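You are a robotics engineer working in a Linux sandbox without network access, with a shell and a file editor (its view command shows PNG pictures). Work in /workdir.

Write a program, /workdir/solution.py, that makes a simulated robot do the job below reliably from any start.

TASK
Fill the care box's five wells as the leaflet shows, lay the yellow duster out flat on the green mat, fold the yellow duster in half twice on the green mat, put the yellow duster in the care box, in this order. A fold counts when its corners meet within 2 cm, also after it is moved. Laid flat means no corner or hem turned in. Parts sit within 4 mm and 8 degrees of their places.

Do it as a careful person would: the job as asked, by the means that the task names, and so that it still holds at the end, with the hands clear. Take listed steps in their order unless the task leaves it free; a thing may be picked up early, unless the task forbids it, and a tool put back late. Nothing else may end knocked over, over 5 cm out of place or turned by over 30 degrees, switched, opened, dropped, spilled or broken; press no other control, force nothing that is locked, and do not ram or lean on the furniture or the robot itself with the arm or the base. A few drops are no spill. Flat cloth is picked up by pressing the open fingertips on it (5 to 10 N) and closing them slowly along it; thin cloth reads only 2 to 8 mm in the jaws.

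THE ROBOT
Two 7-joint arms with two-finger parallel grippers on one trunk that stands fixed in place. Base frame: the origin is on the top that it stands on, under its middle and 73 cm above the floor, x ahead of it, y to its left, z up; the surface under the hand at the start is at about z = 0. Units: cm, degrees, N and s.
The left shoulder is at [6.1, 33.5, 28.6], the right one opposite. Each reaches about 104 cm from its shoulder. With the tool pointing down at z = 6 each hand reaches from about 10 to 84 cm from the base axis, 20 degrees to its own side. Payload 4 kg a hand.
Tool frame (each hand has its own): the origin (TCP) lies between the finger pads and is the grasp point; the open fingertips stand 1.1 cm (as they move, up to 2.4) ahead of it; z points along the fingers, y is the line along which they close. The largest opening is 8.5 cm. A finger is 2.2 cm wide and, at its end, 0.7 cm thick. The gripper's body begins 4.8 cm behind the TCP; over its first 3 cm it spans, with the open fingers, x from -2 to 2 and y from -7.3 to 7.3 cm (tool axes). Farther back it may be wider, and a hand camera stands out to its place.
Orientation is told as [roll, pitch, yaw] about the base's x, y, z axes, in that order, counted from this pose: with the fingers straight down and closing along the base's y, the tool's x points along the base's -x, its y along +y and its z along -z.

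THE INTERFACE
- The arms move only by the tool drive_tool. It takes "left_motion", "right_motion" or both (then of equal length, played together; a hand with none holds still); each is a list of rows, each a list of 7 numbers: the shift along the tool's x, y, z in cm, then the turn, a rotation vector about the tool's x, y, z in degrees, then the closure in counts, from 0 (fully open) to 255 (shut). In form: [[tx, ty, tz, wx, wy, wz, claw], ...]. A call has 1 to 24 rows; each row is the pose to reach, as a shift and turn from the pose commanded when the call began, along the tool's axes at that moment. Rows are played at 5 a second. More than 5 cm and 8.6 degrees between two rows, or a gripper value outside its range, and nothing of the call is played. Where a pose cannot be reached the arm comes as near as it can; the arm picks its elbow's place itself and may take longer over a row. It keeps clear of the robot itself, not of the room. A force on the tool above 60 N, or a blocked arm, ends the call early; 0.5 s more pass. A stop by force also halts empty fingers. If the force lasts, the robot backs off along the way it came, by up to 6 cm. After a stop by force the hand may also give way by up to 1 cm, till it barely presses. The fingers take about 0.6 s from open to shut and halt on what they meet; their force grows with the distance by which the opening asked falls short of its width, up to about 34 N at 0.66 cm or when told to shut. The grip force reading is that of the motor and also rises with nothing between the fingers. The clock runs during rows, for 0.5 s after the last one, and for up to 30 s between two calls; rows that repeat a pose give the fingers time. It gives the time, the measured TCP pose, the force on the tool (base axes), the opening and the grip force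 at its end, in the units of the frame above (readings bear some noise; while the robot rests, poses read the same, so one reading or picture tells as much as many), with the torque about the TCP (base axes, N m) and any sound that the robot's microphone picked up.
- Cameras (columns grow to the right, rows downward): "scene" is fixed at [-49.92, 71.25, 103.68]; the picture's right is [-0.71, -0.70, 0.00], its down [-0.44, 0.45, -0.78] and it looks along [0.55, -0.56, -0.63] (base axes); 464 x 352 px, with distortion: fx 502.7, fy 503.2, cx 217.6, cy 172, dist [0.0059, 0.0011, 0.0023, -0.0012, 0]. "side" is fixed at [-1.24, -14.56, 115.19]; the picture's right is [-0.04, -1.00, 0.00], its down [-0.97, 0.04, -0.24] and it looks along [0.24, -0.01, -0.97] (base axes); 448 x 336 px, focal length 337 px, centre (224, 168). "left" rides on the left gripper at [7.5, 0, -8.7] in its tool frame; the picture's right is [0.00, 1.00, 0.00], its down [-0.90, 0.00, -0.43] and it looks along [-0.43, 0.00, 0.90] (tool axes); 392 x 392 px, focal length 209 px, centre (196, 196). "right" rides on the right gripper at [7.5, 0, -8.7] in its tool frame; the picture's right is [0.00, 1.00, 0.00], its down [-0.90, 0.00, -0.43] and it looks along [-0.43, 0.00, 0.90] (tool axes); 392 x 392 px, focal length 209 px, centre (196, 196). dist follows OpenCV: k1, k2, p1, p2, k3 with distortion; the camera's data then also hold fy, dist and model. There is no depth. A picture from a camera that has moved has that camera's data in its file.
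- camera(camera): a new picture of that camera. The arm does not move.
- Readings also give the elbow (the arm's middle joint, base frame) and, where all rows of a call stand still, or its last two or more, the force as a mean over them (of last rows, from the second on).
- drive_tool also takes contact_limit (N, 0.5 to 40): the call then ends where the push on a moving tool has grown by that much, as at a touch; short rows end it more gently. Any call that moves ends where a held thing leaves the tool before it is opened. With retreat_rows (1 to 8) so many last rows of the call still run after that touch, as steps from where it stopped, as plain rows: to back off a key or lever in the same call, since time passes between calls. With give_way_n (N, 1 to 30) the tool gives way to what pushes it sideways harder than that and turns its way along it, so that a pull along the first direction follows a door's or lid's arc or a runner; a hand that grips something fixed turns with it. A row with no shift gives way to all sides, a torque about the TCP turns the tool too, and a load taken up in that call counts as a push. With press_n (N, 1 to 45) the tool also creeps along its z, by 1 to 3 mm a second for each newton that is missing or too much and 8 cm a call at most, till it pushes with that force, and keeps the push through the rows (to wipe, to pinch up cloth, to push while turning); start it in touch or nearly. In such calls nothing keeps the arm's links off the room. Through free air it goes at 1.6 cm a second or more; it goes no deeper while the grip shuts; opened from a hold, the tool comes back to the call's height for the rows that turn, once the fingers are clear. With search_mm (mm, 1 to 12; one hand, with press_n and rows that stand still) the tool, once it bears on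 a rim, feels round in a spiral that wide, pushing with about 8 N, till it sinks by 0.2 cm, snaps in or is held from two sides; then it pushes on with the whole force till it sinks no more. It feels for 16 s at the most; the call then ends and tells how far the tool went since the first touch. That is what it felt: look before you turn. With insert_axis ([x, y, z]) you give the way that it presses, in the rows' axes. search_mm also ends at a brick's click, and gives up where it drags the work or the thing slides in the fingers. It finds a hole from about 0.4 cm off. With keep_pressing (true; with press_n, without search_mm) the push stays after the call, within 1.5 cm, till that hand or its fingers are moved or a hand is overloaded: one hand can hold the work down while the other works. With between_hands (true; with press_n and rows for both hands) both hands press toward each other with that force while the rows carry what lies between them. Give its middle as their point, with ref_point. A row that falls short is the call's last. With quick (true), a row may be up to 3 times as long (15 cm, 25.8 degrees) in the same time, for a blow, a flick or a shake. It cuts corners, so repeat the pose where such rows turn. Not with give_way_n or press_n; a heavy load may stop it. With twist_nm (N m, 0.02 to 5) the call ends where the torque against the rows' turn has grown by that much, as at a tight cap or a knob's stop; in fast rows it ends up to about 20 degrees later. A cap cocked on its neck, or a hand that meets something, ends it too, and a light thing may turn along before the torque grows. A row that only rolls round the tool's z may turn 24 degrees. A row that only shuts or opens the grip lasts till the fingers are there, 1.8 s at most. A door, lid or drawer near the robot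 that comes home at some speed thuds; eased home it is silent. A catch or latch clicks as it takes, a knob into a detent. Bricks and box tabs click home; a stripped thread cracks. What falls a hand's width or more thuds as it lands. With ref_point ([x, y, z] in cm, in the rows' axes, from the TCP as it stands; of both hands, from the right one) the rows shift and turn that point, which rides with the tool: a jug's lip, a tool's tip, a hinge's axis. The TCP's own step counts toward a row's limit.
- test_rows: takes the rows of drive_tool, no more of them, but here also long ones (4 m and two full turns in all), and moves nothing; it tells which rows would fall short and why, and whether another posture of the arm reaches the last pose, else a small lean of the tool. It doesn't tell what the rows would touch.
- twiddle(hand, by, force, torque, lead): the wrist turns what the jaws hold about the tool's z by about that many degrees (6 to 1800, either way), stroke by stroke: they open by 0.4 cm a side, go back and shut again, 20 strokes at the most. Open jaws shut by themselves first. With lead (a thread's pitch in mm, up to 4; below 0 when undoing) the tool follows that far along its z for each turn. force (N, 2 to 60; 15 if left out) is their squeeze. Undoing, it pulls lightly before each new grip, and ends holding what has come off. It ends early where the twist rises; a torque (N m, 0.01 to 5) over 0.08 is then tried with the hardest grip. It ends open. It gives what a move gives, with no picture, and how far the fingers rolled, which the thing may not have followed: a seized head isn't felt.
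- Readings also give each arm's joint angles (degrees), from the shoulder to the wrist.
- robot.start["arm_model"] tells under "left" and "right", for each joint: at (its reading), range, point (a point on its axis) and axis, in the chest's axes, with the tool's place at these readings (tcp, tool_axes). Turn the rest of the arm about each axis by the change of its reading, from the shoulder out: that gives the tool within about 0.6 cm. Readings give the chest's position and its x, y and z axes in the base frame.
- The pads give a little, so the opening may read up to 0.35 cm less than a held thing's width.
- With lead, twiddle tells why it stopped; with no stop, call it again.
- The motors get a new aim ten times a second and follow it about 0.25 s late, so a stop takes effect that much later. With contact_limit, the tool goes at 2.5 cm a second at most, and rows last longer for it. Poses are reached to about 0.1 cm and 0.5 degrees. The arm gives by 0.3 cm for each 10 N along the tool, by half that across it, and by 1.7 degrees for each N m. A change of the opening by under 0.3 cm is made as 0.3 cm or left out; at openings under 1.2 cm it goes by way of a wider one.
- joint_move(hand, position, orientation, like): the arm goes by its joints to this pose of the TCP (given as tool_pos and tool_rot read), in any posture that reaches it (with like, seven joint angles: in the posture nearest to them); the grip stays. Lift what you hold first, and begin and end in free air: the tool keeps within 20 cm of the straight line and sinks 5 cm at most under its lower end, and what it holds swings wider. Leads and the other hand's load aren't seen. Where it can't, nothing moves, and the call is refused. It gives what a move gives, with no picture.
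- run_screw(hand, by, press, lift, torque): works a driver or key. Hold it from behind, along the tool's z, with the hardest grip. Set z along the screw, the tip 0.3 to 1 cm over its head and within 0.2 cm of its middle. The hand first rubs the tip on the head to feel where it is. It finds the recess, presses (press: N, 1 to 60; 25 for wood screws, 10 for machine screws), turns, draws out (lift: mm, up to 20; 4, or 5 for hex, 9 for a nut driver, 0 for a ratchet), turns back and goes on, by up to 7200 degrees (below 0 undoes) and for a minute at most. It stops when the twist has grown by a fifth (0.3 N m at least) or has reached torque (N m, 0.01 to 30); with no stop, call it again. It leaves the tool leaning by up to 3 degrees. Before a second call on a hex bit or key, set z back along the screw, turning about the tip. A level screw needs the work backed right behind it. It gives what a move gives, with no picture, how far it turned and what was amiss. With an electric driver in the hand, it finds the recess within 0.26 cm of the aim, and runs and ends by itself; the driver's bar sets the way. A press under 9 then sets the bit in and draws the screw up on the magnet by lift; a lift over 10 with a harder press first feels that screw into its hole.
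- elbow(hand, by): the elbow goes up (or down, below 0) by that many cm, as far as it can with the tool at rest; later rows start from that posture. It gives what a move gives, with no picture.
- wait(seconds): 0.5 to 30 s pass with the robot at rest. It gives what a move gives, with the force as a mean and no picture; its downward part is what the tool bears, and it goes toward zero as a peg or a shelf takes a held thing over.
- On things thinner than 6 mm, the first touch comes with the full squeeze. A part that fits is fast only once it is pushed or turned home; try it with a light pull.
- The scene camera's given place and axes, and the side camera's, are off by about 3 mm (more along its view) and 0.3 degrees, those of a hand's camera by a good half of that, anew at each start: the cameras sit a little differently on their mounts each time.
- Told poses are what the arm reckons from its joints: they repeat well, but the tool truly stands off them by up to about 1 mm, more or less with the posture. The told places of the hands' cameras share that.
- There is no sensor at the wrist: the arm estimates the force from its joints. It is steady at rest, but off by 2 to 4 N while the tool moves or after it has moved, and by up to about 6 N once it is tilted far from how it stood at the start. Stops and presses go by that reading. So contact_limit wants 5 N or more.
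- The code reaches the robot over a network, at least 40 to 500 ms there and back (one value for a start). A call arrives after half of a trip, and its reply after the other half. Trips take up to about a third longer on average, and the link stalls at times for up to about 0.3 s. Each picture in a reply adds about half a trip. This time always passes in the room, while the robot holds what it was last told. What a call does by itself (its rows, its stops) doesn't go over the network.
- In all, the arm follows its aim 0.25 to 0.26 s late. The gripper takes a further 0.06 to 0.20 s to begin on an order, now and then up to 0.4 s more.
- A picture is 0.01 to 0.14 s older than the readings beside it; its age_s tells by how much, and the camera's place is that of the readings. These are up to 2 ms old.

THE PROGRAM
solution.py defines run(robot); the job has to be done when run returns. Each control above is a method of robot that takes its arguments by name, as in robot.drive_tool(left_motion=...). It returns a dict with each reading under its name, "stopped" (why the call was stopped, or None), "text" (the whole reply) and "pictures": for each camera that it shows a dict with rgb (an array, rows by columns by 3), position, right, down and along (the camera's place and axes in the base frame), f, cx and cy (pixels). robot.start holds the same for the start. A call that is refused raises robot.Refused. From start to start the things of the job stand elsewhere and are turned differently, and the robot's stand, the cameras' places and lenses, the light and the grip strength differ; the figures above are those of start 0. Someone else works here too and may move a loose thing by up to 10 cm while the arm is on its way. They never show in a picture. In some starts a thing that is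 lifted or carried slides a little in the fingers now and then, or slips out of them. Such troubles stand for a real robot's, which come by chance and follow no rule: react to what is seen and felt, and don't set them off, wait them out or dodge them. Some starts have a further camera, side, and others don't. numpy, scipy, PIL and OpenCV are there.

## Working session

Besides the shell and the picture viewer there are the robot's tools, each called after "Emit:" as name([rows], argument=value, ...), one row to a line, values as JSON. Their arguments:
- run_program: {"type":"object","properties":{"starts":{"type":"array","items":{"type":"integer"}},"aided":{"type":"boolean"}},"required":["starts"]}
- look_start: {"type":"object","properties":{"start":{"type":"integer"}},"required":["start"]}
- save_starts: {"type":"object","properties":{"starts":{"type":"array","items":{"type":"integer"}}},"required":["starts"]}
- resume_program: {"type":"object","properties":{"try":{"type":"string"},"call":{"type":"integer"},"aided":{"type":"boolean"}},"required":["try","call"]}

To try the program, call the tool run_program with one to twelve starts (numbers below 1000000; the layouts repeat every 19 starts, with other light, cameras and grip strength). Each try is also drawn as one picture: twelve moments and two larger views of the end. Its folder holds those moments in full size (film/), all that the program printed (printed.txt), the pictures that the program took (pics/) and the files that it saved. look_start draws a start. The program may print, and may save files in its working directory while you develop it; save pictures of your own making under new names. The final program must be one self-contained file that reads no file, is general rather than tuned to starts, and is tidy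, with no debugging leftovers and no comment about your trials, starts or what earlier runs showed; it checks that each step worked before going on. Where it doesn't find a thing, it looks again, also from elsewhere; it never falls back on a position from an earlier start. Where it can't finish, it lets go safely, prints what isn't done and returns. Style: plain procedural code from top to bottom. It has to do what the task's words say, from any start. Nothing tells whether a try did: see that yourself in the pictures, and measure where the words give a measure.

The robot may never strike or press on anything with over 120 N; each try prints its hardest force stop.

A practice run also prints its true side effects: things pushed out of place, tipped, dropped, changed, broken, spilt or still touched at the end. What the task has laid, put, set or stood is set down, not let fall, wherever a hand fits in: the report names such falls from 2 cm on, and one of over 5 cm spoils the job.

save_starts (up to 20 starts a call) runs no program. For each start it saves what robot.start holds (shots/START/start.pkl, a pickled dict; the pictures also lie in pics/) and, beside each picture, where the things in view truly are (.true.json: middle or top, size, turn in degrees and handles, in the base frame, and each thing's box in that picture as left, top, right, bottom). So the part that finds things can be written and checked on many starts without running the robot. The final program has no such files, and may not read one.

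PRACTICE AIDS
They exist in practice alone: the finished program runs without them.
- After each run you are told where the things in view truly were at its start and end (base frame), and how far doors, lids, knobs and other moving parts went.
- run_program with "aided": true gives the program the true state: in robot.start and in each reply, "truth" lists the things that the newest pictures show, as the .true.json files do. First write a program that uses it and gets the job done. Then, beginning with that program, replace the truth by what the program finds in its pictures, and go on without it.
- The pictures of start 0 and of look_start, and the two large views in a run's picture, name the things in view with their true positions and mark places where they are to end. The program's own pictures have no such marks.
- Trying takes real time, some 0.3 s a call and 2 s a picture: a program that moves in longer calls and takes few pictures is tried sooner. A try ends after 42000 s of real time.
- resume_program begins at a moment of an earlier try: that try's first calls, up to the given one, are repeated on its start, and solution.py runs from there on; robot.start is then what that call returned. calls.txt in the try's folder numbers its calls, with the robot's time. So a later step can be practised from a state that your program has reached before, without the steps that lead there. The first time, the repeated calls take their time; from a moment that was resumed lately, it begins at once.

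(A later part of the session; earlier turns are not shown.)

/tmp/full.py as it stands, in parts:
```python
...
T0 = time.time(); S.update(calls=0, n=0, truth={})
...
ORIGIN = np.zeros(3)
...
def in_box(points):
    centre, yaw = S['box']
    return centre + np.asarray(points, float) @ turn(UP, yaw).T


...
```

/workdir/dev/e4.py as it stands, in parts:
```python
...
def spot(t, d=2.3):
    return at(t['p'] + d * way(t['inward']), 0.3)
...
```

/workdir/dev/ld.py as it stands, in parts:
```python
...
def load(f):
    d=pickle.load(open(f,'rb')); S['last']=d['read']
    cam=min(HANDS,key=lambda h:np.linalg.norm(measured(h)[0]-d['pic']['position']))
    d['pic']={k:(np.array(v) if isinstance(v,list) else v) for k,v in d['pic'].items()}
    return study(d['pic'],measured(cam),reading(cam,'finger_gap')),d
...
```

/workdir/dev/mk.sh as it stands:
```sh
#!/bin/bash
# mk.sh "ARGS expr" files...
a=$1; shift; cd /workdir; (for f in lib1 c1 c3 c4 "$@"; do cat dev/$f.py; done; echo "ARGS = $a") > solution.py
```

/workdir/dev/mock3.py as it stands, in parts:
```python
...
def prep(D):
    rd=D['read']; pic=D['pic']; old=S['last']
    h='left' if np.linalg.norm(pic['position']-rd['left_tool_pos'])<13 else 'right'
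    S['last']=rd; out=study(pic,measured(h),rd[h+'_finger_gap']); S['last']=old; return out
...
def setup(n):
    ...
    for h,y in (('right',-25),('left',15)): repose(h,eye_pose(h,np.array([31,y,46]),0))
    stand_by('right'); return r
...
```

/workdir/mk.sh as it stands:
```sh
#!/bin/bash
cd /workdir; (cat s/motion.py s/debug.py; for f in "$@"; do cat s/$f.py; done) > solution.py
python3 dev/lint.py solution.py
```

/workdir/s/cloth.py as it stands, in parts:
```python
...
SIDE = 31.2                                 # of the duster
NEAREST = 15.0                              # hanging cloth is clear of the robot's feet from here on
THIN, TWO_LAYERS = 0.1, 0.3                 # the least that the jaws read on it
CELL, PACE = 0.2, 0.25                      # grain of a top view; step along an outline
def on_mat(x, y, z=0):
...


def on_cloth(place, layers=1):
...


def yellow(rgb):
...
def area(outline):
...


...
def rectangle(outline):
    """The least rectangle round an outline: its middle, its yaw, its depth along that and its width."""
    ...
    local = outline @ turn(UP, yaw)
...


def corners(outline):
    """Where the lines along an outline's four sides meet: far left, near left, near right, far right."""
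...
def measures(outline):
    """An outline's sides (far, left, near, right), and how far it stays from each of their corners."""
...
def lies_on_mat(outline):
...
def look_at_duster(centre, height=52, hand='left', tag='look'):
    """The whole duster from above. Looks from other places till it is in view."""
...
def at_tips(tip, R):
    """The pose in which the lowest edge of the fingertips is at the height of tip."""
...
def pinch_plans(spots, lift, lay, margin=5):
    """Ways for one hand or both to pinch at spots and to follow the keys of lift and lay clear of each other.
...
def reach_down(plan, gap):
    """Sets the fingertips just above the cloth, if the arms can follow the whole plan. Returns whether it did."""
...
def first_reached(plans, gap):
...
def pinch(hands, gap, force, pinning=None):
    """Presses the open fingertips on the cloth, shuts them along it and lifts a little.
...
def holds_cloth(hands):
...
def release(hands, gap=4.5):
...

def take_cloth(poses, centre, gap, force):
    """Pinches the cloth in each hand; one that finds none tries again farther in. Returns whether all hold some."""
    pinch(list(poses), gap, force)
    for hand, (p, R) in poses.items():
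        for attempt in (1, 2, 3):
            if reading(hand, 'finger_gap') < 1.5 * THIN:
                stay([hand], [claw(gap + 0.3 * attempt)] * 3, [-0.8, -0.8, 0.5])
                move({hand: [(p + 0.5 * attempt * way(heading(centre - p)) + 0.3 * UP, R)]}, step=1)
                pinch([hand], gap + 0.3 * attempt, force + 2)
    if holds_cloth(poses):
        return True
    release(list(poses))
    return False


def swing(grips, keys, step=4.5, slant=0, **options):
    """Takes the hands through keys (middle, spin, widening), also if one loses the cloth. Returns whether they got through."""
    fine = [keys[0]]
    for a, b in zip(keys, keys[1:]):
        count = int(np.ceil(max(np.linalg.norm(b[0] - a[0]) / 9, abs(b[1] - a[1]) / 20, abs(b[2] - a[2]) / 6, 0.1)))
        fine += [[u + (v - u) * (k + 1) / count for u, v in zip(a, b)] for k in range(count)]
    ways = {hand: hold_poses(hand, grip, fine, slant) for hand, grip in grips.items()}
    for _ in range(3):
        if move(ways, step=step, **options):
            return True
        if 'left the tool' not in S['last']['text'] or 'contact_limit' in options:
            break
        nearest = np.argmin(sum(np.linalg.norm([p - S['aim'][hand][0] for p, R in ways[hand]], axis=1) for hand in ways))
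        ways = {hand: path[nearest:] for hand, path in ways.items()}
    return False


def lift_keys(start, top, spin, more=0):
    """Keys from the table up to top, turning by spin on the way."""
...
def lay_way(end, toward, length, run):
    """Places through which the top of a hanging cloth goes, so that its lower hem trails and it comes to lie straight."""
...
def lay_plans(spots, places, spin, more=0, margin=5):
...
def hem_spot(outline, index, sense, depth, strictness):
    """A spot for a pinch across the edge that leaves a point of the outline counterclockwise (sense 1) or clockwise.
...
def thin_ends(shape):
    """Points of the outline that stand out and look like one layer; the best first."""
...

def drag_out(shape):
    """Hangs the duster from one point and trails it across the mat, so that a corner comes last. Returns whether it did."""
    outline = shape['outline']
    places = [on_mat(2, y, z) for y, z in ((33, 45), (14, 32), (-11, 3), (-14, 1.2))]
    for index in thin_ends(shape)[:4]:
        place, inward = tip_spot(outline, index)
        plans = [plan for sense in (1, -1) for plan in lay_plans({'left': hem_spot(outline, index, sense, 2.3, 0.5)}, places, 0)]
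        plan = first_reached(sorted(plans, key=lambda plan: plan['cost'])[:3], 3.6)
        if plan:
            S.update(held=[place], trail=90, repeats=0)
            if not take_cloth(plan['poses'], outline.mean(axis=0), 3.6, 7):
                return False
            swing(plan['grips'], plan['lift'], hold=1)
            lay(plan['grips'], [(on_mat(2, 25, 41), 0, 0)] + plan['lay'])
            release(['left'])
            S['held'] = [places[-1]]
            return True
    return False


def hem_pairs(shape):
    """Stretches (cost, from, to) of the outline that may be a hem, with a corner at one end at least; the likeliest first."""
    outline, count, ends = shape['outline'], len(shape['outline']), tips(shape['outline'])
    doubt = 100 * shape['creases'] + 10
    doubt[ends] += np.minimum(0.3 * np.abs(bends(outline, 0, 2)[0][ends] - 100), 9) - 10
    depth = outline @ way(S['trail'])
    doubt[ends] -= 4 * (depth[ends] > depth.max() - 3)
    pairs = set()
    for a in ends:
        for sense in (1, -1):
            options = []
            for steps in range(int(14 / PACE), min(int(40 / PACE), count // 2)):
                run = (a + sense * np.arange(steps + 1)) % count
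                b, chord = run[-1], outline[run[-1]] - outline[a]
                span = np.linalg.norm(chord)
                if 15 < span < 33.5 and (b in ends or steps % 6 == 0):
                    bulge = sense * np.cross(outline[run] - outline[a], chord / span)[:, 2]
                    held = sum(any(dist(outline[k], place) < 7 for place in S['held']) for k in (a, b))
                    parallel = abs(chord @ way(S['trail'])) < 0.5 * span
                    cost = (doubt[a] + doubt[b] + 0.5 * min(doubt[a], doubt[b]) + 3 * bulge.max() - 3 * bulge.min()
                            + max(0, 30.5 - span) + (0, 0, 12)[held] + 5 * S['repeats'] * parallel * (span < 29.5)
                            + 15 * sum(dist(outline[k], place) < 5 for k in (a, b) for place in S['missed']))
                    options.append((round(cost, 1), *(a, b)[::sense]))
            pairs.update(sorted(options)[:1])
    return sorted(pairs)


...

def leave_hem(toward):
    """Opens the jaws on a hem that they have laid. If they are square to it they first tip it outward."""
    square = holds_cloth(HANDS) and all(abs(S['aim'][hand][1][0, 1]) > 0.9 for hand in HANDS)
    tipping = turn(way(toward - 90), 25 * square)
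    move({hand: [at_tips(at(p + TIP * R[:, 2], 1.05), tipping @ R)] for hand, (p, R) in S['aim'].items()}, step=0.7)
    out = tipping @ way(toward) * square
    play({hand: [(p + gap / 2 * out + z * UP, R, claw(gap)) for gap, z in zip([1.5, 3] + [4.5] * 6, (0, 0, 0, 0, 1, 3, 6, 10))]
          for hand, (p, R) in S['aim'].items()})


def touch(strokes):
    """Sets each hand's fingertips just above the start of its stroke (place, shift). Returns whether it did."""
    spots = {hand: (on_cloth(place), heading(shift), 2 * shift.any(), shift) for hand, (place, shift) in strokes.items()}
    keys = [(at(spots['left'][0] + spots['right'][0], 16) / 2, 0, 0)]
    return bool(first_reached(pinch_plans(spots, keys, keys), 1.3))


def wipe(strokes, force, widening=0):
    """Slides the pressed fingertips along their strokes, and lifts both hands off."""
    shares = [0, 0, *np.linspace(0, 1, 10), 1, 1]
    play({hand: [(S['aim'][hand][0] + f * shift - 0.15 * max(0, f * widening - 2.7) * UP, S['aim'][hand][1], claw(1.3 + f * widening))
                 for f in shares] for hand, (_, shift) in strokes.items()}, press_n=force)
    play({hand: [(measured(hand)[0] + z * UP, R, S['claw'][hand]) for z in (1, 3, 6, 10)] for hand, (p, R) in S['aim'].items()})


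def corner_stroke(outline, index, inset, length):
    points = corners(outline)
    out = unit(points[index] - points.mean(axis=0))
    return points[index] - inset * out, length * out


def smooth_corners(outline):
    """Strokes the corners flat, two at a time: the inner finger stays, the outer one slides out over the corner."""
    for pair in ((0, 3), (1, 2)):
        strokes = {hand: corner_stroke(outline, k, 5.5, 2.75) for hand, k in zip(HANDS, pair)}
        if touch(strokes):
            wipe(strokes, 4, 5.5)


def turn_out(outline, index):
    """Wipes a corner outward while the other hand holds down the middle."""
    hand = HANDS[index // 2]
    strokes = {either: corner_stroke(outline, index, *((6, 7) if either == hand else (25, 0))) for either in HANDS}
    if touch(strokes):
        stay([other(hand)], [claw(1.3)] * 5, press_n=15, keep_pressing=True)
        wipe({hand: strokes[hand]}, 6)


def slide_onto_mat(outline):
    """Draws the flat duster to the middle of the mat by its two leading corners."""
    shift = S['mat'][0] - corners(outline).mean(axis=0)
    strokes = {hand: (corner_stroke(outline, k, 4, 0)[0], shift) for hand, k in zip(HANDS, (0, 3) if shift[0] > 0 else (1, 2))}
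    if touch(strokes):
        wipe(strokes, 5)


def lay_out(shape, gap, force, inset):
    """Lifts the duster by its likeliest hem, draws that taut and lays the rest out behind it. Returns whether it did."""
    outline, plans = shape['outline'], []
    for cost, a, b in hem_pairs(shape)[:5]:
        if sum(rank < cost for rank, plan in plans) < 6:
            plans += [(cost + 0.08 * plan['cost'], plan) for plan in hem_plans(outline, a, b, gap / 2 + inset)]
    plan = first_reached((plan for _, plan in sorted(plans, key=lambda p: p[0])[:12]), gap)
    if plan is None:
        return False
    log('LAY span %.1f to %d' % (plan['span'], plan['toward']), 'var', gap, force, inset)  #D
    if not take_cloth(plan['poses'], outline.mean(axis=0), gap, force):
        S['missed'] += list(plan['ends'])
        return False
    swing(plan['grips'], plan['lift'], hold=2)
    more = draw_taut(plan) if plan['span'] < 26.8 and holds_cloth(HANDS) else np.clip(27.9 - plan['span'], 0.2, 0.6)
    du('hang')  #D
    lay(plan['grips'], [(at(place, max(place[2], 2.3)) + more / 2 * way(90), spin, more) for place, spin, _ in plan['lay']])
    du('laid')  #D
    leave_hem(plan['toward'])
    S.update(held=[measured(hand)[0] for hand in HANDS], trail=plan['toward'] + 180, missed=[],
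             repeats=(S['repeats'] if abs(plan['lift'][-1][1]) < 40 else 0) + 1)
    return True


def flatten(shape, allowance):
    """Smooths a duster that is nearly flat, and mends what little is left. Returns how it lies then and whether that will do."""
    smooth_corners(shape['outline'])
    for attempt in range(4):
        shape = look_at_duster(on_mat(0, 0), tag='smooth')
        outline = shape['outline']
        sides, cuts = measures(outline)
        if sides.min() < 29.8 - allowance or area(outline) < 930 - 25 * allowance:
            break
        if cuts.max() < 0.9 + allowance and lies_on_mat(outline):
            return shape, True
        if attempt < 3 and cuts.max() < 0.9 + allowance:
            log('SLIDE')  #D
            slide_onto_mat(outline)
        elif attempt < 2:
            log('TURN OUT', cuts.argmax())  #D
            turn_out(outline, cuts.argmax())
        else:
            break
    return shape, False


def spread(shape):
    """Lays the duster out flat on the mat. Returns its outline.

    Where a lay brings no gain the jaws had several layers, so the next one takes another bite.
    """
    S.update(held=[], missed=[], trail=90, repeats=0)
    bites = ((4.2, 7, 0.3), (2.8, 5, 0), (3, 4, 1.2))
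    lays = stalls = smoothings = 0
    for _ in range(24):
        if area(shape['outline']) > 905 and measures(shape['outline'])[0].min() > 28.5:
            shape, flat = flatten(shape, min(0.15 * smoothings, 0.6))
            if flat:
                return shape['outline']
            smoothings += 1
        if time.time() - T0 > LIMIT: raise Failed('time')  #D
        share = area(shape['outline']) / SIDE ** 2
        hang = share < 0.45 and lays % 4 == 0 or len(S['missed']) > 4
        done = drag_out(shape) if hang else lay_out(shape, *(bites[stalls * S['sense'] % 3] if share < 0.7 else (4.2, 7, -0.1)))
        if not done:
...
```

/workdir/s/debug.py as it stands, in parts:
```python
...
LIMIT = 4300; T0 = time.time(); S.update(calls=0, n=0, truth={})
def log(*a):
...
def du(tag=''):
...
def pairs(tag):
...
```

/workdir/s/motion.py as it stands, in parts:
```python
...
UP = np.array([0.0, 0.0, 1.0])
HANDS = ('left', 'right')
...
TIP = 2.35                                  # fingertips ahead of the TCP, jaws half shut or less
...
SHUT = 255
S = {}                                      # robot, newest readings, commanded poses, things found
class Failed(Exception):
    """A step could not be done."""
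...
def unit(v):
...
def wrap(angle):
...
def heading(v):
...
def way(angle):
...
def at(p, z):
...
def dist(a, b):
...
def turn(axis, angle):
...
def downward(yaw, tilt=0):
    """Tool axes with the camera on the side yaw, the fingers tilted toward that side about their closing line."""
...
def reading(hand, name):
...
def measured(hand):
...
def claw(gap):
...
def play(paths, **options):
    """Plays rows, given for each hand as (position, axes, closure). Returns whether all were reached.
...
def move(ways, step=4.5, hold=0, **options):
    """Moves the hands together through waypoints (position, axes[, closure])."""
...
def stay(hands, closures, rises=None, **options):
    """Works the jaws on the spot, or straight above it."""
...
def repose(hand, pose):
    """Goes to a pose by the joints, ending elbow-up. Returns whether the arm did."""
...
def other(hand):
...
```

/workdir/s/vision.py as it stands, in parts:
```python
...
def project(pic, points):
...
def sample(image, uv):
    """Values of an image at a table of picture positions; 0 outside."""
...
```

```bash
cd /workdir; python3 - <<'E'
p='s/cloth.py'; s=open(p).read()
def rep(a,b,new):
    global s
    i=s.index(a); j=s.index(b,i) if b else len(s); s=s[:i]+new+s[j:]
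s=s.replace("THIN, TWO_LAYERS = 0.1, 0.3 ","THIN, TWO_LAYERS = 0.1, 0.33")
rep("def take_cloth(","def swing(",'''def take_cloth(poses, centre, gap, force, least=1.5 * THIN):
    """Pinches the cloth in each hand; one that finds too little tries again nearer to centre. Returns whether all hold some."""
    pinch(list(poses), gap, force)
    for hand, (p, R) in poses.items():
        for attempt in (1, 2, 3):
            if reading(hand, 'finger_gap') < least:
                stay([hand], [SHUT] + [claw(gap + 0.3 * attempt)] * 3, [-1.2, -1.2, -1.2, 0.5])
                move({hand: [(p + 0.4 * attempt * way(heading(centre - p - TIP * R[:, 2])) + 0.3 * UP, R)]}, step=1)
                pinch([hand], gap + 0.3 * attempt, force + 2)
    if holds_cloth(poses):
        return True
    release(list(poses))
    return False


''')
rep("def drag_out(","def hem_pairs(",'''def leave_hem(hands, toward):
    """Opens the jaws on a hem that they have laid. If they are square to it they first tip it outward."""
    square = holds_cloth(hands) and all(abs(S['aim'][hand][1][:, 1] @ way(toward)) > 0.9 for hand in hands)
    tipping = turn(way(toward - 90), 25 * square)
    move({hand: [at_tips(at(p + TIP * R[:, 2], 1.05), tipping @ R)] for hand, (p, R) in S['aim'].items() if hand in hands}, step=0.7)
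    out = tipping @ way(toward) * square
    play({hand: [(p + gap / 2 * out + z * UP, R, claw(gap)) for gap, z in zip([1.5, 3] + [4.5] * 6, (0, 0, 0, 0, 1, 3, 6, 10))]
          for hand, (p, R) in S['aim'].items() if hand in hands})


def drag_out(shape):
    """Hangs the duster from one point and trails it across the mat, so that a corner comes last. Returns whether it did."""
    outline = shape['outline']
    places = [on_mat(2, y, z) for y, z in ((33, 45), (25, 41), (14, 32), (-10, 3), (-13, 2.3))]
    for index in thin_ends(shape)[:4]:
        spots = [hem_spot(outline, index, sense, 2.3, 0.5) for sense in (1, -1)]
        plans = [dict(plan, cost=plan['cost'] + extra) for spot in spots for spin, extra in ((wrap(90 - spot[1]), 0), (0, 25))
                 for plan in lay_plans({'left': spot}, places, spin)]
        plan = first_reached(sorted(plans, key=lambda plan: plan['cost'])[:5], 3.6)
        if plan:
            S.update(held=[outline[index]], trail=90, repeats=0)
            if not take_cloth(plan['poses'], outline.mean(axis=0), 3.6, 7):
                return False
            swing(plan['grips'], plan['lift'], hold=1)
            lay(plan['grips'], plan['lay'])
            leave_hem(['left'], -90)
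            S['held'] = [places[-1]]
            return True
    return False


''')
i=s.index("def leave_hem(toward)"); j=s.index("def touch("); s=s[:i]+s[j:]
s=s.replace("leave_hem(plan['toward'])","leave_hem(HANDS, plan['toward'])")
rep("def touch(","def lay_out(",'''def wipe(strokes, force, widening=0):
    """Slides each hand's pressed fingertips along its stroke (place, shift). Returns whether the arms could."""
    spots = {hand: (on_cloth(place), heading(shift), 2 if widening else 0.3, shift) for hand, (place, shift) in strokes.items()}
    keys = [(at(spots['left'][0] + spots['right'][0], 16) / 2, 0, 0)]
    if not first_reached(pinch_plans(spots, keys, keys), 1.3):
        return False
    shares = [0, 0, *np.linspace(0, 1, 10), 1, 1]
    play({hand: [(S['aim'][hand][0] + f * shift - 0.15 * max(0, f * widening - 2.7) * UP, S['aim'][hand][1], claw(1.3 + f * widening))
                 for f in shares] for hand, (_, shift) in strokes.items()}, press_n=force)
    play({hand: [(measured(hand)[0] + z * UP, R, S['claw'][hand]) for z in (1, 3, 6, 10)] for hand, (p, R) in S['aim'].items()})
    return True


def corner_stroke(outline, index, inset, length):
    points = corners(outline)
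    out = unit(points[index] - points.mean(axis=0))
    return points[index] - inset * out, length * out


def smooth_corners(outline):
    """Strokes the corners flat, two at a time: the inner finger stays, the outer one slides out over the corner."""
    insets = np.maximum(5.5, 2 * measures(outline)[1] + 1.5)
    for pair in ((0, 3), (1, 2)):
        wipe({hand: corner_stroke(outline, k, insets[k], 2.75) for hand, k in zip(HANDS, pair)}, 4, 5.5)


def unroll(outline, index):
    """Draws the duster away from a corner that is tucked under, pressing on that so that the mat holds it back."""
    cut, hand = measures(outline)[1][index], HANDS[index // 2]
    place, shift = corner_stroke(outline, index, cut + 1.1, -min(2 * cut + 1.5, 6.5))
    for inset in (3, 6, 9):
        strokes = {hand: (place, shift), other(hand): (corner_stroke(outline, index - 2, inset, 0)[0], shift)}
        if wipe({either: strokes[either] for either in HANDS}, 5):
            break


def slide_onto_mat(outline):
    """Draws the flat duster toward the middle of the mat by its two leading corners."""
    shift = 0.8 * (S['mat'][0] - corners(outline).mean(axis=0))
    for inset in (2.5, 5, 8):
        if wipe({hand: (corner_stroke(outline, k, inset, 0)[0], shift) for hand, k in zip(HANDS, (0, 3) if shift[0] > 0 else (1, 2))}, 5):
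            break


''')
rep("def flatten(",None,'''def flatten(shape, allowance):
    """Smooths a duster that is nearly flat, and mends what little is left. Returns how it lies then and whether that will do."""
    for attempt in range(7):
        outline = shape['outline']
        sides, cuts = measures(outline)
        even = attempt > 0 and sides.min() > 30.1 - allowance and area(outline) > 945 - 25 * allowance
        square = cuts.max() < 0.9 + allowance / 2
        if even and square and lies_on_mat(outline):
            return shape, True
        if sides.min() < 28.5 or area(outline) < 905 or attempt == 6:
            break
        if even and square:
            log('SLIDE')  #D
            slide_onto_mat(outline)
        elif attempt in (1, 3) and not square:
            log('UNROLL', cuts.argmax())  #D
            unroll(outline, cuts.argmax())
        elif attempt in (0, 2, 4):
            smooth_corners(outline)
        else:
            break
        shape = look_at_duster(on_mat(0, 0), tag='smooth')
    return shape, False


def spread(shape):
    """Lays the duster out flat on the mat. Returns its outline.

    Where a lay brings no gain the jaws had several layers, so the next one takes another bite.
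    """
    S.update(missed=[], repeats=0)
    bites = ((4.2, 7, 0.3), (2.8, 5, 0), (3, 4, 1.2))
    lays = stalls = smoothings = 0
    for _ in range(24):
        if area(shape['outline']) > 905 and measures(shape['outline'])[0].min() > 28.5:
            shape, flat = flatten(shape, min(0.2 * smoothings, 0.8))
            if flat:
                return shape['outline']
            smoothings += 1
        if time.time() - T0 > LIMIT: raise Failed('time')  #D
        share = area(shape['outline']) / SIDE ** 2
        hang = share < 0.45 and lays % 4 == 0 or len(S['missed']) > 4
        done = drag_out(shape) if hang else lay_out(shape, *(bites[stalls % 3] if share < 0.7 else (4.2, 7, -0.1)))
        if not done:
            S['missed'] += [ORIGIN]
        elif hang:
            S['missed'] = []
        lays = lays + done if share < 0.45 else 1
        shape = look_at_duster(on_mat(2, 5 * hang) if done else rectangle(shape['outline'])[0], tag='op')
        stalls = 0 if hang or area(shape['outline']) / SIDE ** 2 > share + 0.15 else stalls + 1
    raise Failed('the duster does not come to lie flat')

''')
open(p,'w').write(s)
E
cat > s/fold.py <<'E'
# ---------------------------------------------------------------- folding and stowing the duster

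def lay_crease(plan, trail):
    """Lifts the pinched duster, so that its halves hang together, and lays it down with that crease leading."""
    du('ridge')  #D
    swing(plan['grips'], plan['lift'], step=3.2, hold=1)
    du('hang')  #D
    lay(plan['grips'], plan['lay'], plan.get('slant', 0))
    du('laid')  #D
    S.update(held=[measured(hand)[0] for hand in HANDS], trail=trail)


def fold_once(outline):
    """Folds the flat duster across. The middle of each side is measured from the hem that was not pinched."""
    far_left, near_left, near_right, far_right = corners(outline)
    sense = -np.sign(way(S['trail'])[0])
    left, right = ((far + near) / 2 + unit(far - near) * sense * max(0, SIDE - dist(far, near)) / 2
                   for far, near in ((far_left, near_left), (far_right, near_right)))
    inward, closing = 2 * unit(right - left), heading(left - right) - 90
    spots = {'left': (on_cloth(left + inward), closing, 5), 'right': (on_cloth(right - inward), closing, 5)}
    reach = max(11, NEAREST + 34 - S['mat'][0][0])
    plan = first_reached((plan for end in (on_mat(reach, -3), on_mat(reach - 0.7, -1.5), on_mat(reach, 1)) for margin in (6, 9)
                          for plan in lay_plans(spots, lay_way(end, 0, 14.6, 28), wrap(-closing), 0.2, margin)), 4.6)
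    if plan and take_cloth(plan['poses'], (left + right) / 2, 4.6, 10):
        lay_crease(plan, 180)
        release(HANDS, 5)
    return look_at_duster(on_mat(reach - 6.4, -2), 38, tag='fold1')


def open_side(near, yaw):
    """The strip's open side as the right hand's camera sees it: its middle, its span, and how high an arch it has there."""
    pic = picture('right', 'arch')
    local = np.stack(np.meshgrid(np.arange(-2, 10, 0.1), np.arange(-18, 18, 0.1), [0.55], indexing='ij'), axis=-1)[:, :, 0]
    cloth = yellow(sample(pic['rgb'].astype(np.float32), project(pic, near + local @ turn(UP, yaw).T)))
    edge, aside = cloth.argmax(axis=0), np.abs(local[0, :, 1])
    depth = int(np.median(edge[np.abs(aside - 5.5) < 2.5]))
    along = local[0, cloth[:depth + 25].sum(axis=0) > 4, 1]
    if len(along) < 2:
        return near, SIDE, 0
    middle = near + local[depth, 0, 0] * way(yaw) + (along[0] + along[-1]) / 2 * way(yaw + 90)
    return middle, along[-1] - along[0], 0.1 * (edge[aside < 2.5].max() - depth)


def crease_plan(left, right, yaw):
    """The plan by which two hands that face each other fold the strip."""
    middle, places = at(left + right, 0) / 2, lay_way(on_mat(4.6, -10), -90, 13.8, 26)
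    return dict(cost=0, slant=42, grips={'left': (at(left - middle, 0), yaw), 'right': (at(right - middle, 0), yaw + 180)},
                lift=[(place, spin, 0.4) for place, spin, _ in lift_keys(middle, places[0], -yaw)],
                lay=[(at(place, max(place[2], 2.4)), -yaw, 0.4) for place in places[1:]])


def take_arch(place, axes):
    """Shuts the right hand on both layers of the arch; from one side, if its crown props the jaws. Returns whether it has them."""
    move({'right': [(*at_tips(at(place, 5), axes), claw(6.5))]}, hold=1)
    move({'right': [at_tips(place, axes)]}, step=1.5, hold=1)
    picture('right', 'down_r')  #D
    p = S['aim']['right'][0]
    for aside in (0, 1.5, -1.5):
        play({'right': [(p + f * aside * axes[:, 1], axes, c)
                        for f, c in zip((0, 0.5, 1, 1, 1), (claw(4), claw(2.5), claw(1.3), SHUT, SHUT))]})
        log('GAPS', [reading(h, 'finger_gap') for h in HANDS]); picture('right', 'ridge_r')  #D
        if reading('right', 'finger_gap') < 0.75:
            return reading('right', 'finger_gap') > TWO_LAYERS
        play({'right': [(p, axes, claw(4))] * 3})
    return False


def fold_again(outline):
    """Folds the strip in half.

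    The left hand pinches the crease and draws it up and back. That raises both layers of the open side in an arch,
    which the right hand takes by its faces.
    """
    far_left, near_left, near_right, far_right = corners(outline)
    far, near = (far_left + far_right) / 2, (near_left + near_right) / 2
    yaw = heading(far - near)
    back, aside = way(yaw), 0.25 * way(yaw + 90)
    left, axes = at(far - 1.6 * back + aside, 0.5), downward(yaw + 180, -20)
    poses = {'left': at_tips(left, downward(yaw, -12)), 'right': at_tips(at(near + back, 5), axes)}
    plan = dict(crease_plan(left, near + 1.8 * back, yaw), poses=poses)
    if reach_down(plan, 4.4) or repose('right', (poses['right'][0] + [-4, -20, 16], axes)) and reach_down(plan, 4.4):
        if take_cloth({'left': poses['left']}, far, 4.4, 6, TWO_LAYERS):
            p, R = measured('left')
            left = p + TIP * R[:, 2]
            for draw in (2.2, 3.2, 4.2):
                move({'left': [at_tips(at(left + s * back, 5), downward(yaw, -17)) for s in (draw - 2.2, draw)]}, step=1.5, hold=1)
                middle, span, arch = open_side(near, yaw)
                du('arch'); log('ARCH', middle, span, arch)  #D
                if span < SIDE - 4.2 and arch > 0.7:
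                    break
            right = at(middle + 1.8 * back + aside, 1.3)
            if arch > 0.7 and take_arch(right, axes) and holds_cloth(HANDS):
                lay_crease(crease_plan(left + draw * back, right, yaw), 90)
                log('GAPS', [reading(h, 'finger_gap') for h in HANDS]); picture('right', 'laid_r')  #D
        release(HANDS, 4)
        picture('right', 'free_r')  #D
    return look_at_duster(on_mat(4.6, -4, 0.7), 30, 'right', tag='fold2')


def is_folded(outline, depth, width, allowance):
    """Whether an outline is that of layers that lie on each other."""
    sides, cuts = measures(outline)
    return np.abs(sides - [width, depth, width, depth] - 0.5).max() < 0.9 + allowance and cuts.max() < 1.05 + allowance


def stow(outline):
    """Takes the packet by its second crease and trails it into the box."""
    _, _, near_right, far_right = corners(outline)
    yaw = heading(far_right - near_right)
    place = on_cloth((far_right + near_right) / 2 + 0.85 * way(yaw + 90), 3)
    plan = dict(cost=0, poses={'right': at_tips(place, turn(way(yaw), 7) @ downward(yaw))}, grips={'right': (ORIGIN, yaw)},
                lift=[(at(place, 6), 0, 0)],
                lay=[(in_box([3.1, y, z]), S['box'][1] - yaw, 0) for y, z in ((10, 8), (0, 7), (-4, 4), (-6, 2.4))])
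    if reach_down(plan, 3.1):
        picture('right', 'down_s')  #D
        pinch(['right'], 3.1, 8, {'right': way(yaw + 90)})
        du('taken'); picture('right', 'ridge_s')  #D
        if reading('right', 'finger_gap') > TWO_LAYERS:
            swing(plan['grips'], plan['lift'] + plan['lay'], step=2.5)
            du('carried')  #D
        release(['right'], 5)
    return look_at_duster(in_box([3.1, 0, 1.4]), 34, 'right', tag='stow')


def lies_in_box(outline):
    local = (outline - in_box([3.1, 0, 0])) @ turn(UP, S['box'][1])
    return (np.abs(local[:, :2]) < [10.3, 11.9]).all()


def put_duster_away():
    """Spreads, folds and stows the duster. Where a step goes wrong it begins again with the spreading."""
    shape = look_at_duster(on_mat(-8, 33), 46, tag='heap')
    S.update(held=[], trail=90)
    for allowance in (0, 0.1, 0.2, 0.3, 0.4, 0.5):
        S['done'] = 1
        outline = spread(shape)
        log('RESULT flat')  #D
        S['done'] = 2
        shape = fold_once(outline)
        pairs('fold1')  #D
        if not is_folded(shape['outline'], SIDE / 2, SIDE, allowance):
            continue
        shape = fold_again(shape['outline'])
        pairs('fold2')  #D
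        for _ in range(3):
            if is_folded(shape['outline'], SIDE / 2, SIDE / 2, allowance + 0.1) and lies_on_mat(shape['outline']):
                S['done'] = 3
                shape = stow(shape['outline'])
                pairs('stow')  #D
                if is_folded(shape['outline'], SIDE / 2, SIDE / 2, allowance) and lies_in_box(shape['outline']):
                    return
    raise Failed('the duster does not stay folded')


E
sed -i "/KEY/d" s/main.py
./mk.sh vision places models parts cloth fold main
cat > dev/t34.py <<'E'
exec(open('/workdir/dev/mock3.py').read().split("if __name__=='__main__':\n    os.makedirs('/tmp/m3'")[0])
os.chdir('/tmp/m3'); setup(0)
for f in sorted(glob.glob('/workdir/runs/0[34]*/p*_arch.pkl')):
    D=pickle.load(open(f,'rb')); rd=D['read']; S['last']=rd; p,R=measured('right')
    picture=lambda h,t=None: prep(D)
    yaw=heading(-R[:,0]); near=at(p+TIP*R[:,2],0)-way(yaw)
    m,s,a=open_side(near,yaw); print(f[14:],m.round(1),round(s,1),round(a,1))
E
python3 dev/t34.py
```

```text
041_start10/p02_arch.pkl [36. 31.  0.] 31.2 0
042_start10/p02_arch.pkl [36. 31.  0.] 31.2 0
044_start38/p14_arch.pkl [36.2  6.   0. ] 31.2 0
044_start39/p12_arch.pkl [35.9 10.6  0. ] 31.2 0
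044_start40/p11_arch.pkl [36.7 21.1  0. ] 31.2 0
044_start41/p10_arch.pkl [36.3 20.3  0. ] 31.2 0
044_start44/p12_arch.pkl [35.8 10.8  0. ] 31.2 0
044_start45/p11_arch.pkl [35.8 10.7  0. ] 31.2 0
044_start47/p100_arch.pkl [35.3 25.8  0. ] 31.2 0
044_start47/p98_arch.pkl [35.3 25.8  0. ] 31.2 0
044_start47/p99_arch.pkl [35.3 25.8  0. ] 31.2 0
044_start48/p17_arch.pkl [36.3 30.2  0. ] 31.2 0
```

```bash
cd /workdir && cat dev/t34.py && cat s/fold.py
```

```text
exec(open('/workdir/dev/mock3.py').read().split("if __name__=='__main__':\n    os.makedirs('/tmp/m3'")[0])
os.chdir('/tmp/m3'); setup(0)
for f in sorted(glob.glob('/workdir/runs/0[34]*/p*_arch.pkl')):
    D=pickle.load(open(f,'rb')); rd=D['read']; S['last']=rd; p,R=measured('right')
    picture=lambda h,t=None: prep(D)
    yaw=heading(-R[:,0]); near=at(p+TIP*R[:,2],0)-way(yaw)
    m,s,a=open_side(near,yaw); print(f[14:],m.round(1),round(s,1),round(a,1))
# ---------------------------------------------------------------- folding and stowing the duster

def lay_crease(plan, trail):
    """Lifts the pinched duster, so that its halves hang together, and lays it down with that crease leading."""
    du('ridge')  #D
    swing(plan['grips'], plan['lift'], step=3.2, hold=1)
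    du('hang')  #D
    lay(plan['grips'], plan['lay'], plan.get('slant', 0))
    du('laid')  #D
    S.update(held=[measured(hand)[0] for hand in HANDS], trail=trail)


def fold_once(outline):
    """Folds the flat duster across. The middle of each side is measured from the hem that was not pinched."""
    far_left, near_left, near_right, far_right = corners(outline)
    sense = -np.sign(way(S['trail'])[0])
    left, right = ((far + near) / 2 + unit(far - near) * sense * max(0, SIDE - dist(far, near)) / 2
                   for far, near in ((far_left, near_left), (far_right, near_right)))
    inward, closing = 2 * unit(right - left), heading(left - right) - 90
    spots = {'left': (on_cloth(left + inward), closing, 5), 'right': (on_cloth(right - inward), closing, 5)}
    reach = max(11, NEAREST + 34 - S['mat'][0][0])
    plan = first_reached((plan for end in (on_mat(reach, -3), on_mat(reach - 0.7, -1.5), on_mat(reach, 1)) for margin in (6, 9)
                          for plan in lay_plans(spots, lay_way(end, 0, 14.6, 28), wrap(-closing), 0.2, margin)), 4.6)
    if plan and take_cloth(plan['poses'], (left + right) / 2, 4.6, 10):
        lay_crease(plan, 180)
        release(HANDS, 5)
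    return look_at_duster(on_mat(reach - 6.4, -2), 38, tag='fold1')


def open_side(near, yaw):
    """The strip's open side as the right hand's camera sees it: its middle, its span, and how high an arch it has there."""
    pic = picture('right', 'arch')
    local = np.stack(np.meshgrid(np.arange(-2, 10, 0.1), np.arange(-18, 18, 0.1), [0.55], indexing='ij'), axis=-1)[:, :, 0]
    cloth = yellow(sample(pic['rgb'].astype(np.float32), project(pic, near + local @ turn(UP, yaw).T)))
    edge, aside = cloth.argmax(axis=0), np.abs(local[0, :, 1])
    depth = int(np.median(edge[np.abs(aside - 5.5) < 2.5]))
    along = local[0, cloth[:depth + 25].sum(axis=0) > 4, 1]
    if len(along) < 2:
        return near, SIDE, 0
    middle = near + local[depth, 0, 0] * way(yaw) + (along[0] + along[-1]) / 2 * way(yaw + 90)
    return middle, along[-1] - along[0], 0.1 * (edge[aside < 2.5].max() - depth)


def crease_plan(left, right, yaw):
    """The plan by which two hands that face each other fold the strip."""
    middle, places = at(left + right, 0) / 2, lay_way(on_mat(4.6, -10), -90, 13.8, 26)
    return dict(cost=0, slant=42, grips={'left': (at(left - middle, 0), yaw), 'right': (at(right - middle, 0), yaw + 180)},
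                lift=[(place, spin, 0.4) for place, spin, _ in lift_keys(middle, places[0], -yaw)],
                lay=[(at(place, max(place[2], 2.4)), -yaw, 0.4) for place in places[1:]])


def take_arch(place, axes):
    """Shuts the right hand on both layers of the arch; from one side, if its crown props the jaws. Returns whether it has them."""
    move({'right': [(*at_tips(at(place, 5), axes), claw(6.5))]}, hold=1)
    move({'right': [at_tips(place, axes)]}, step=1.5, hold=1)
    picture('right', 'down_r')  #D
    p = S['aim']['right'][0]
    for aside in (0, 1.5, -1.5):
        play({'right': [(p + f * aside * axes[:, 1], axes, c)
                        for f, c in zip((0, 0.5, 1, 1, 1), (claw(4), claw(2.5), claw(1.3), SHUT, SHUT))]})
        log('GAPS', [reading(h, 'finger_gap') for h in HANDS]); picture('right', 'ridge_r')  #D
        if reading('right', 'finger_gap') < 0.75:
            return reading('right', 'finger_gap') > TWO_LAYERS
        play({'right': [(p, axes, claw(4))] * 3})
    return False


def fold_again(outline):
    """Folds the strip in half.

    The left hand pinches the crease and draws it up and back. That raises both layers of the open side in an arch,
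    which the right hand takes by its faces.
    """
    far_left, near_left, near_right, far_right = corners(outline)
    far, near = (far_left + far_right) / 2, (near_left + near_right) / 2
    yaw = heading(far - near)
    back, aside = way(yaw), 0.25 * way(yaw + 90)
    left, axes = at(far - 1.6 * back + aside, 0.5), downward(yaw + 180, -20)
    poses = {'left': at_tips(left, downward(yaw, -12)), 'right': at_tips(at(near + back, 5), axes)}
    plan = dict(crease_plan(left, near + 1.8 * back, yaw), poses=poses)
    if reach_down(plan, 4.4) or repose('right', (poses['right'][0] + [-4, -20, 16], axes)) and reach_down(plan, 4.4):
        if take_cloth({'left': poses['left']}, far, 4.4, 6, TWO_LAYERS):
            p, R = measured('left')
            left = p + TIP * R[:, 2]
            for draw in (2.2, 3.2, 4.2):
                move({'left': [at_tips(at(left + s * back, 5), downward(yaw, -17)) for s in (draw - 2.2, draw)]}, step=1.5, hold=1)
                middle, span, arch = open_side(near, yaw)
                du('arch'); log('ARCH', middle, span, arch)  #D
                if span < SIDE - 4.2 and arch > 0.7:
                    break
            right = at(middle + 1.8 * back + aside, 1.3)
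            if arch > 0.7 and take_arch(right, axes) and holds_cloth(HANDS):
                lay_crease(crease_plan(left + draw * back, right, yaw), 90)
                log('GAPS', [reading(h, 'finger_gap') for h in HANDS]); picture('right', 'laid_r')  #D
        release(HANDS, 4)
        picture('right', 'free_r')  #D
    return look_at_duster(on_mat(4.6, -4, 0.7), 30, 'right', tag='fold2')


def is_folded(outline, depth, width, allowance):
    """Whether an outline is that of layers that lie on each other."""
    sides, cuts = measures(outline)
    return np.abs(sides - [width, depth, width, depth] - 0.5).max() < 0.9 + allowance and cuts.max() < 1.05 + allowance


def stow(outline):
    """Takes the packet by its second crease and trails it into the box."""
    _, _, near_right, far_right = corners(outline)
    yaw = heading(far_right - near_right)
    place = on_cloth((far_right + near_right) / 2 + 0.85 * way(yaw + 90), 3)
    plan = dict(cost=0, poses={'right': at_tips(place, turn(way(yaw), 7) @ downward(yaw))}, grips={'right': (ORIGIN, yaw)},
                lift=[(at(place, 6), 0, 0)],
                lay=[(in_box([3.1, y, z]), S['box'][1] - yaw, 0) for y, z in ((10, 8), (0, 7), (-4, 4), (-6, 2.4))])
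    if reach_down(plan, 3.1):
        picture('right', 'down_s')  #D
        pinch(['right'], 3.1, 8, {'right': way(yaw + 90)})
        du('taken'); picture('right', 'ridge_s')  #D
        if reading('right', 'finger_gap') > TWO_LAYERS:
            swing(plan['grips'], plan['lift'] + plan['lay'], step=2.5)
            du('carried')  #D
        release(['right'], 5)
    return look_at_duster(in_box([3.1, 0, 1.4]), 34, 'right', tag='stow')


def lies_in_box(outline):
    local = (outline - in_box([3.1, 0, 0])) @ turn(UP, S['box'][1])
    return (np.abs(local[:, :2]) < [10.3, 11.9]).all()


def put_duster_away():
    """Spreads, folds and stows the duster. Where a step goes wrong it begins again with the spreading."""
    shape = look_at_duster(on_mat(-8, 33), 46, tag='heap')
    S.update(held=[], trail=90)
    for allowance in (0, 0.1, 0.2, 0.3, 0.4, 0.5):
        S['done'] = 1
        outline = spread(shape)
        log('RESULT flat')  #D
        S['done'] = 2
        shape = fold_once(outline)
        pairs('fold1')  #D
        if not is_folded(shape['outline'], SIDE / 2, SIDE, allowance):
            continue
        shape = fold_again(shape['outline'])
        pairs('fold2')  #D
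        for _ in range(3):
            if is_folded(shape['outline'], SIDE / 2, SIDE / 2, allowance + 0.1) and lies_on_mat(shape['outline']):
                S['done'] = 3
                shape = stow(shape['outline'])
                pairs('stow')  #D
                if is_folded(shape['outline'], SIDE / 2, SIDE / 2, allowance) and lies_in_box(shape['outline']):
                    return
    raise Failed('the duster does not stay folded')
```

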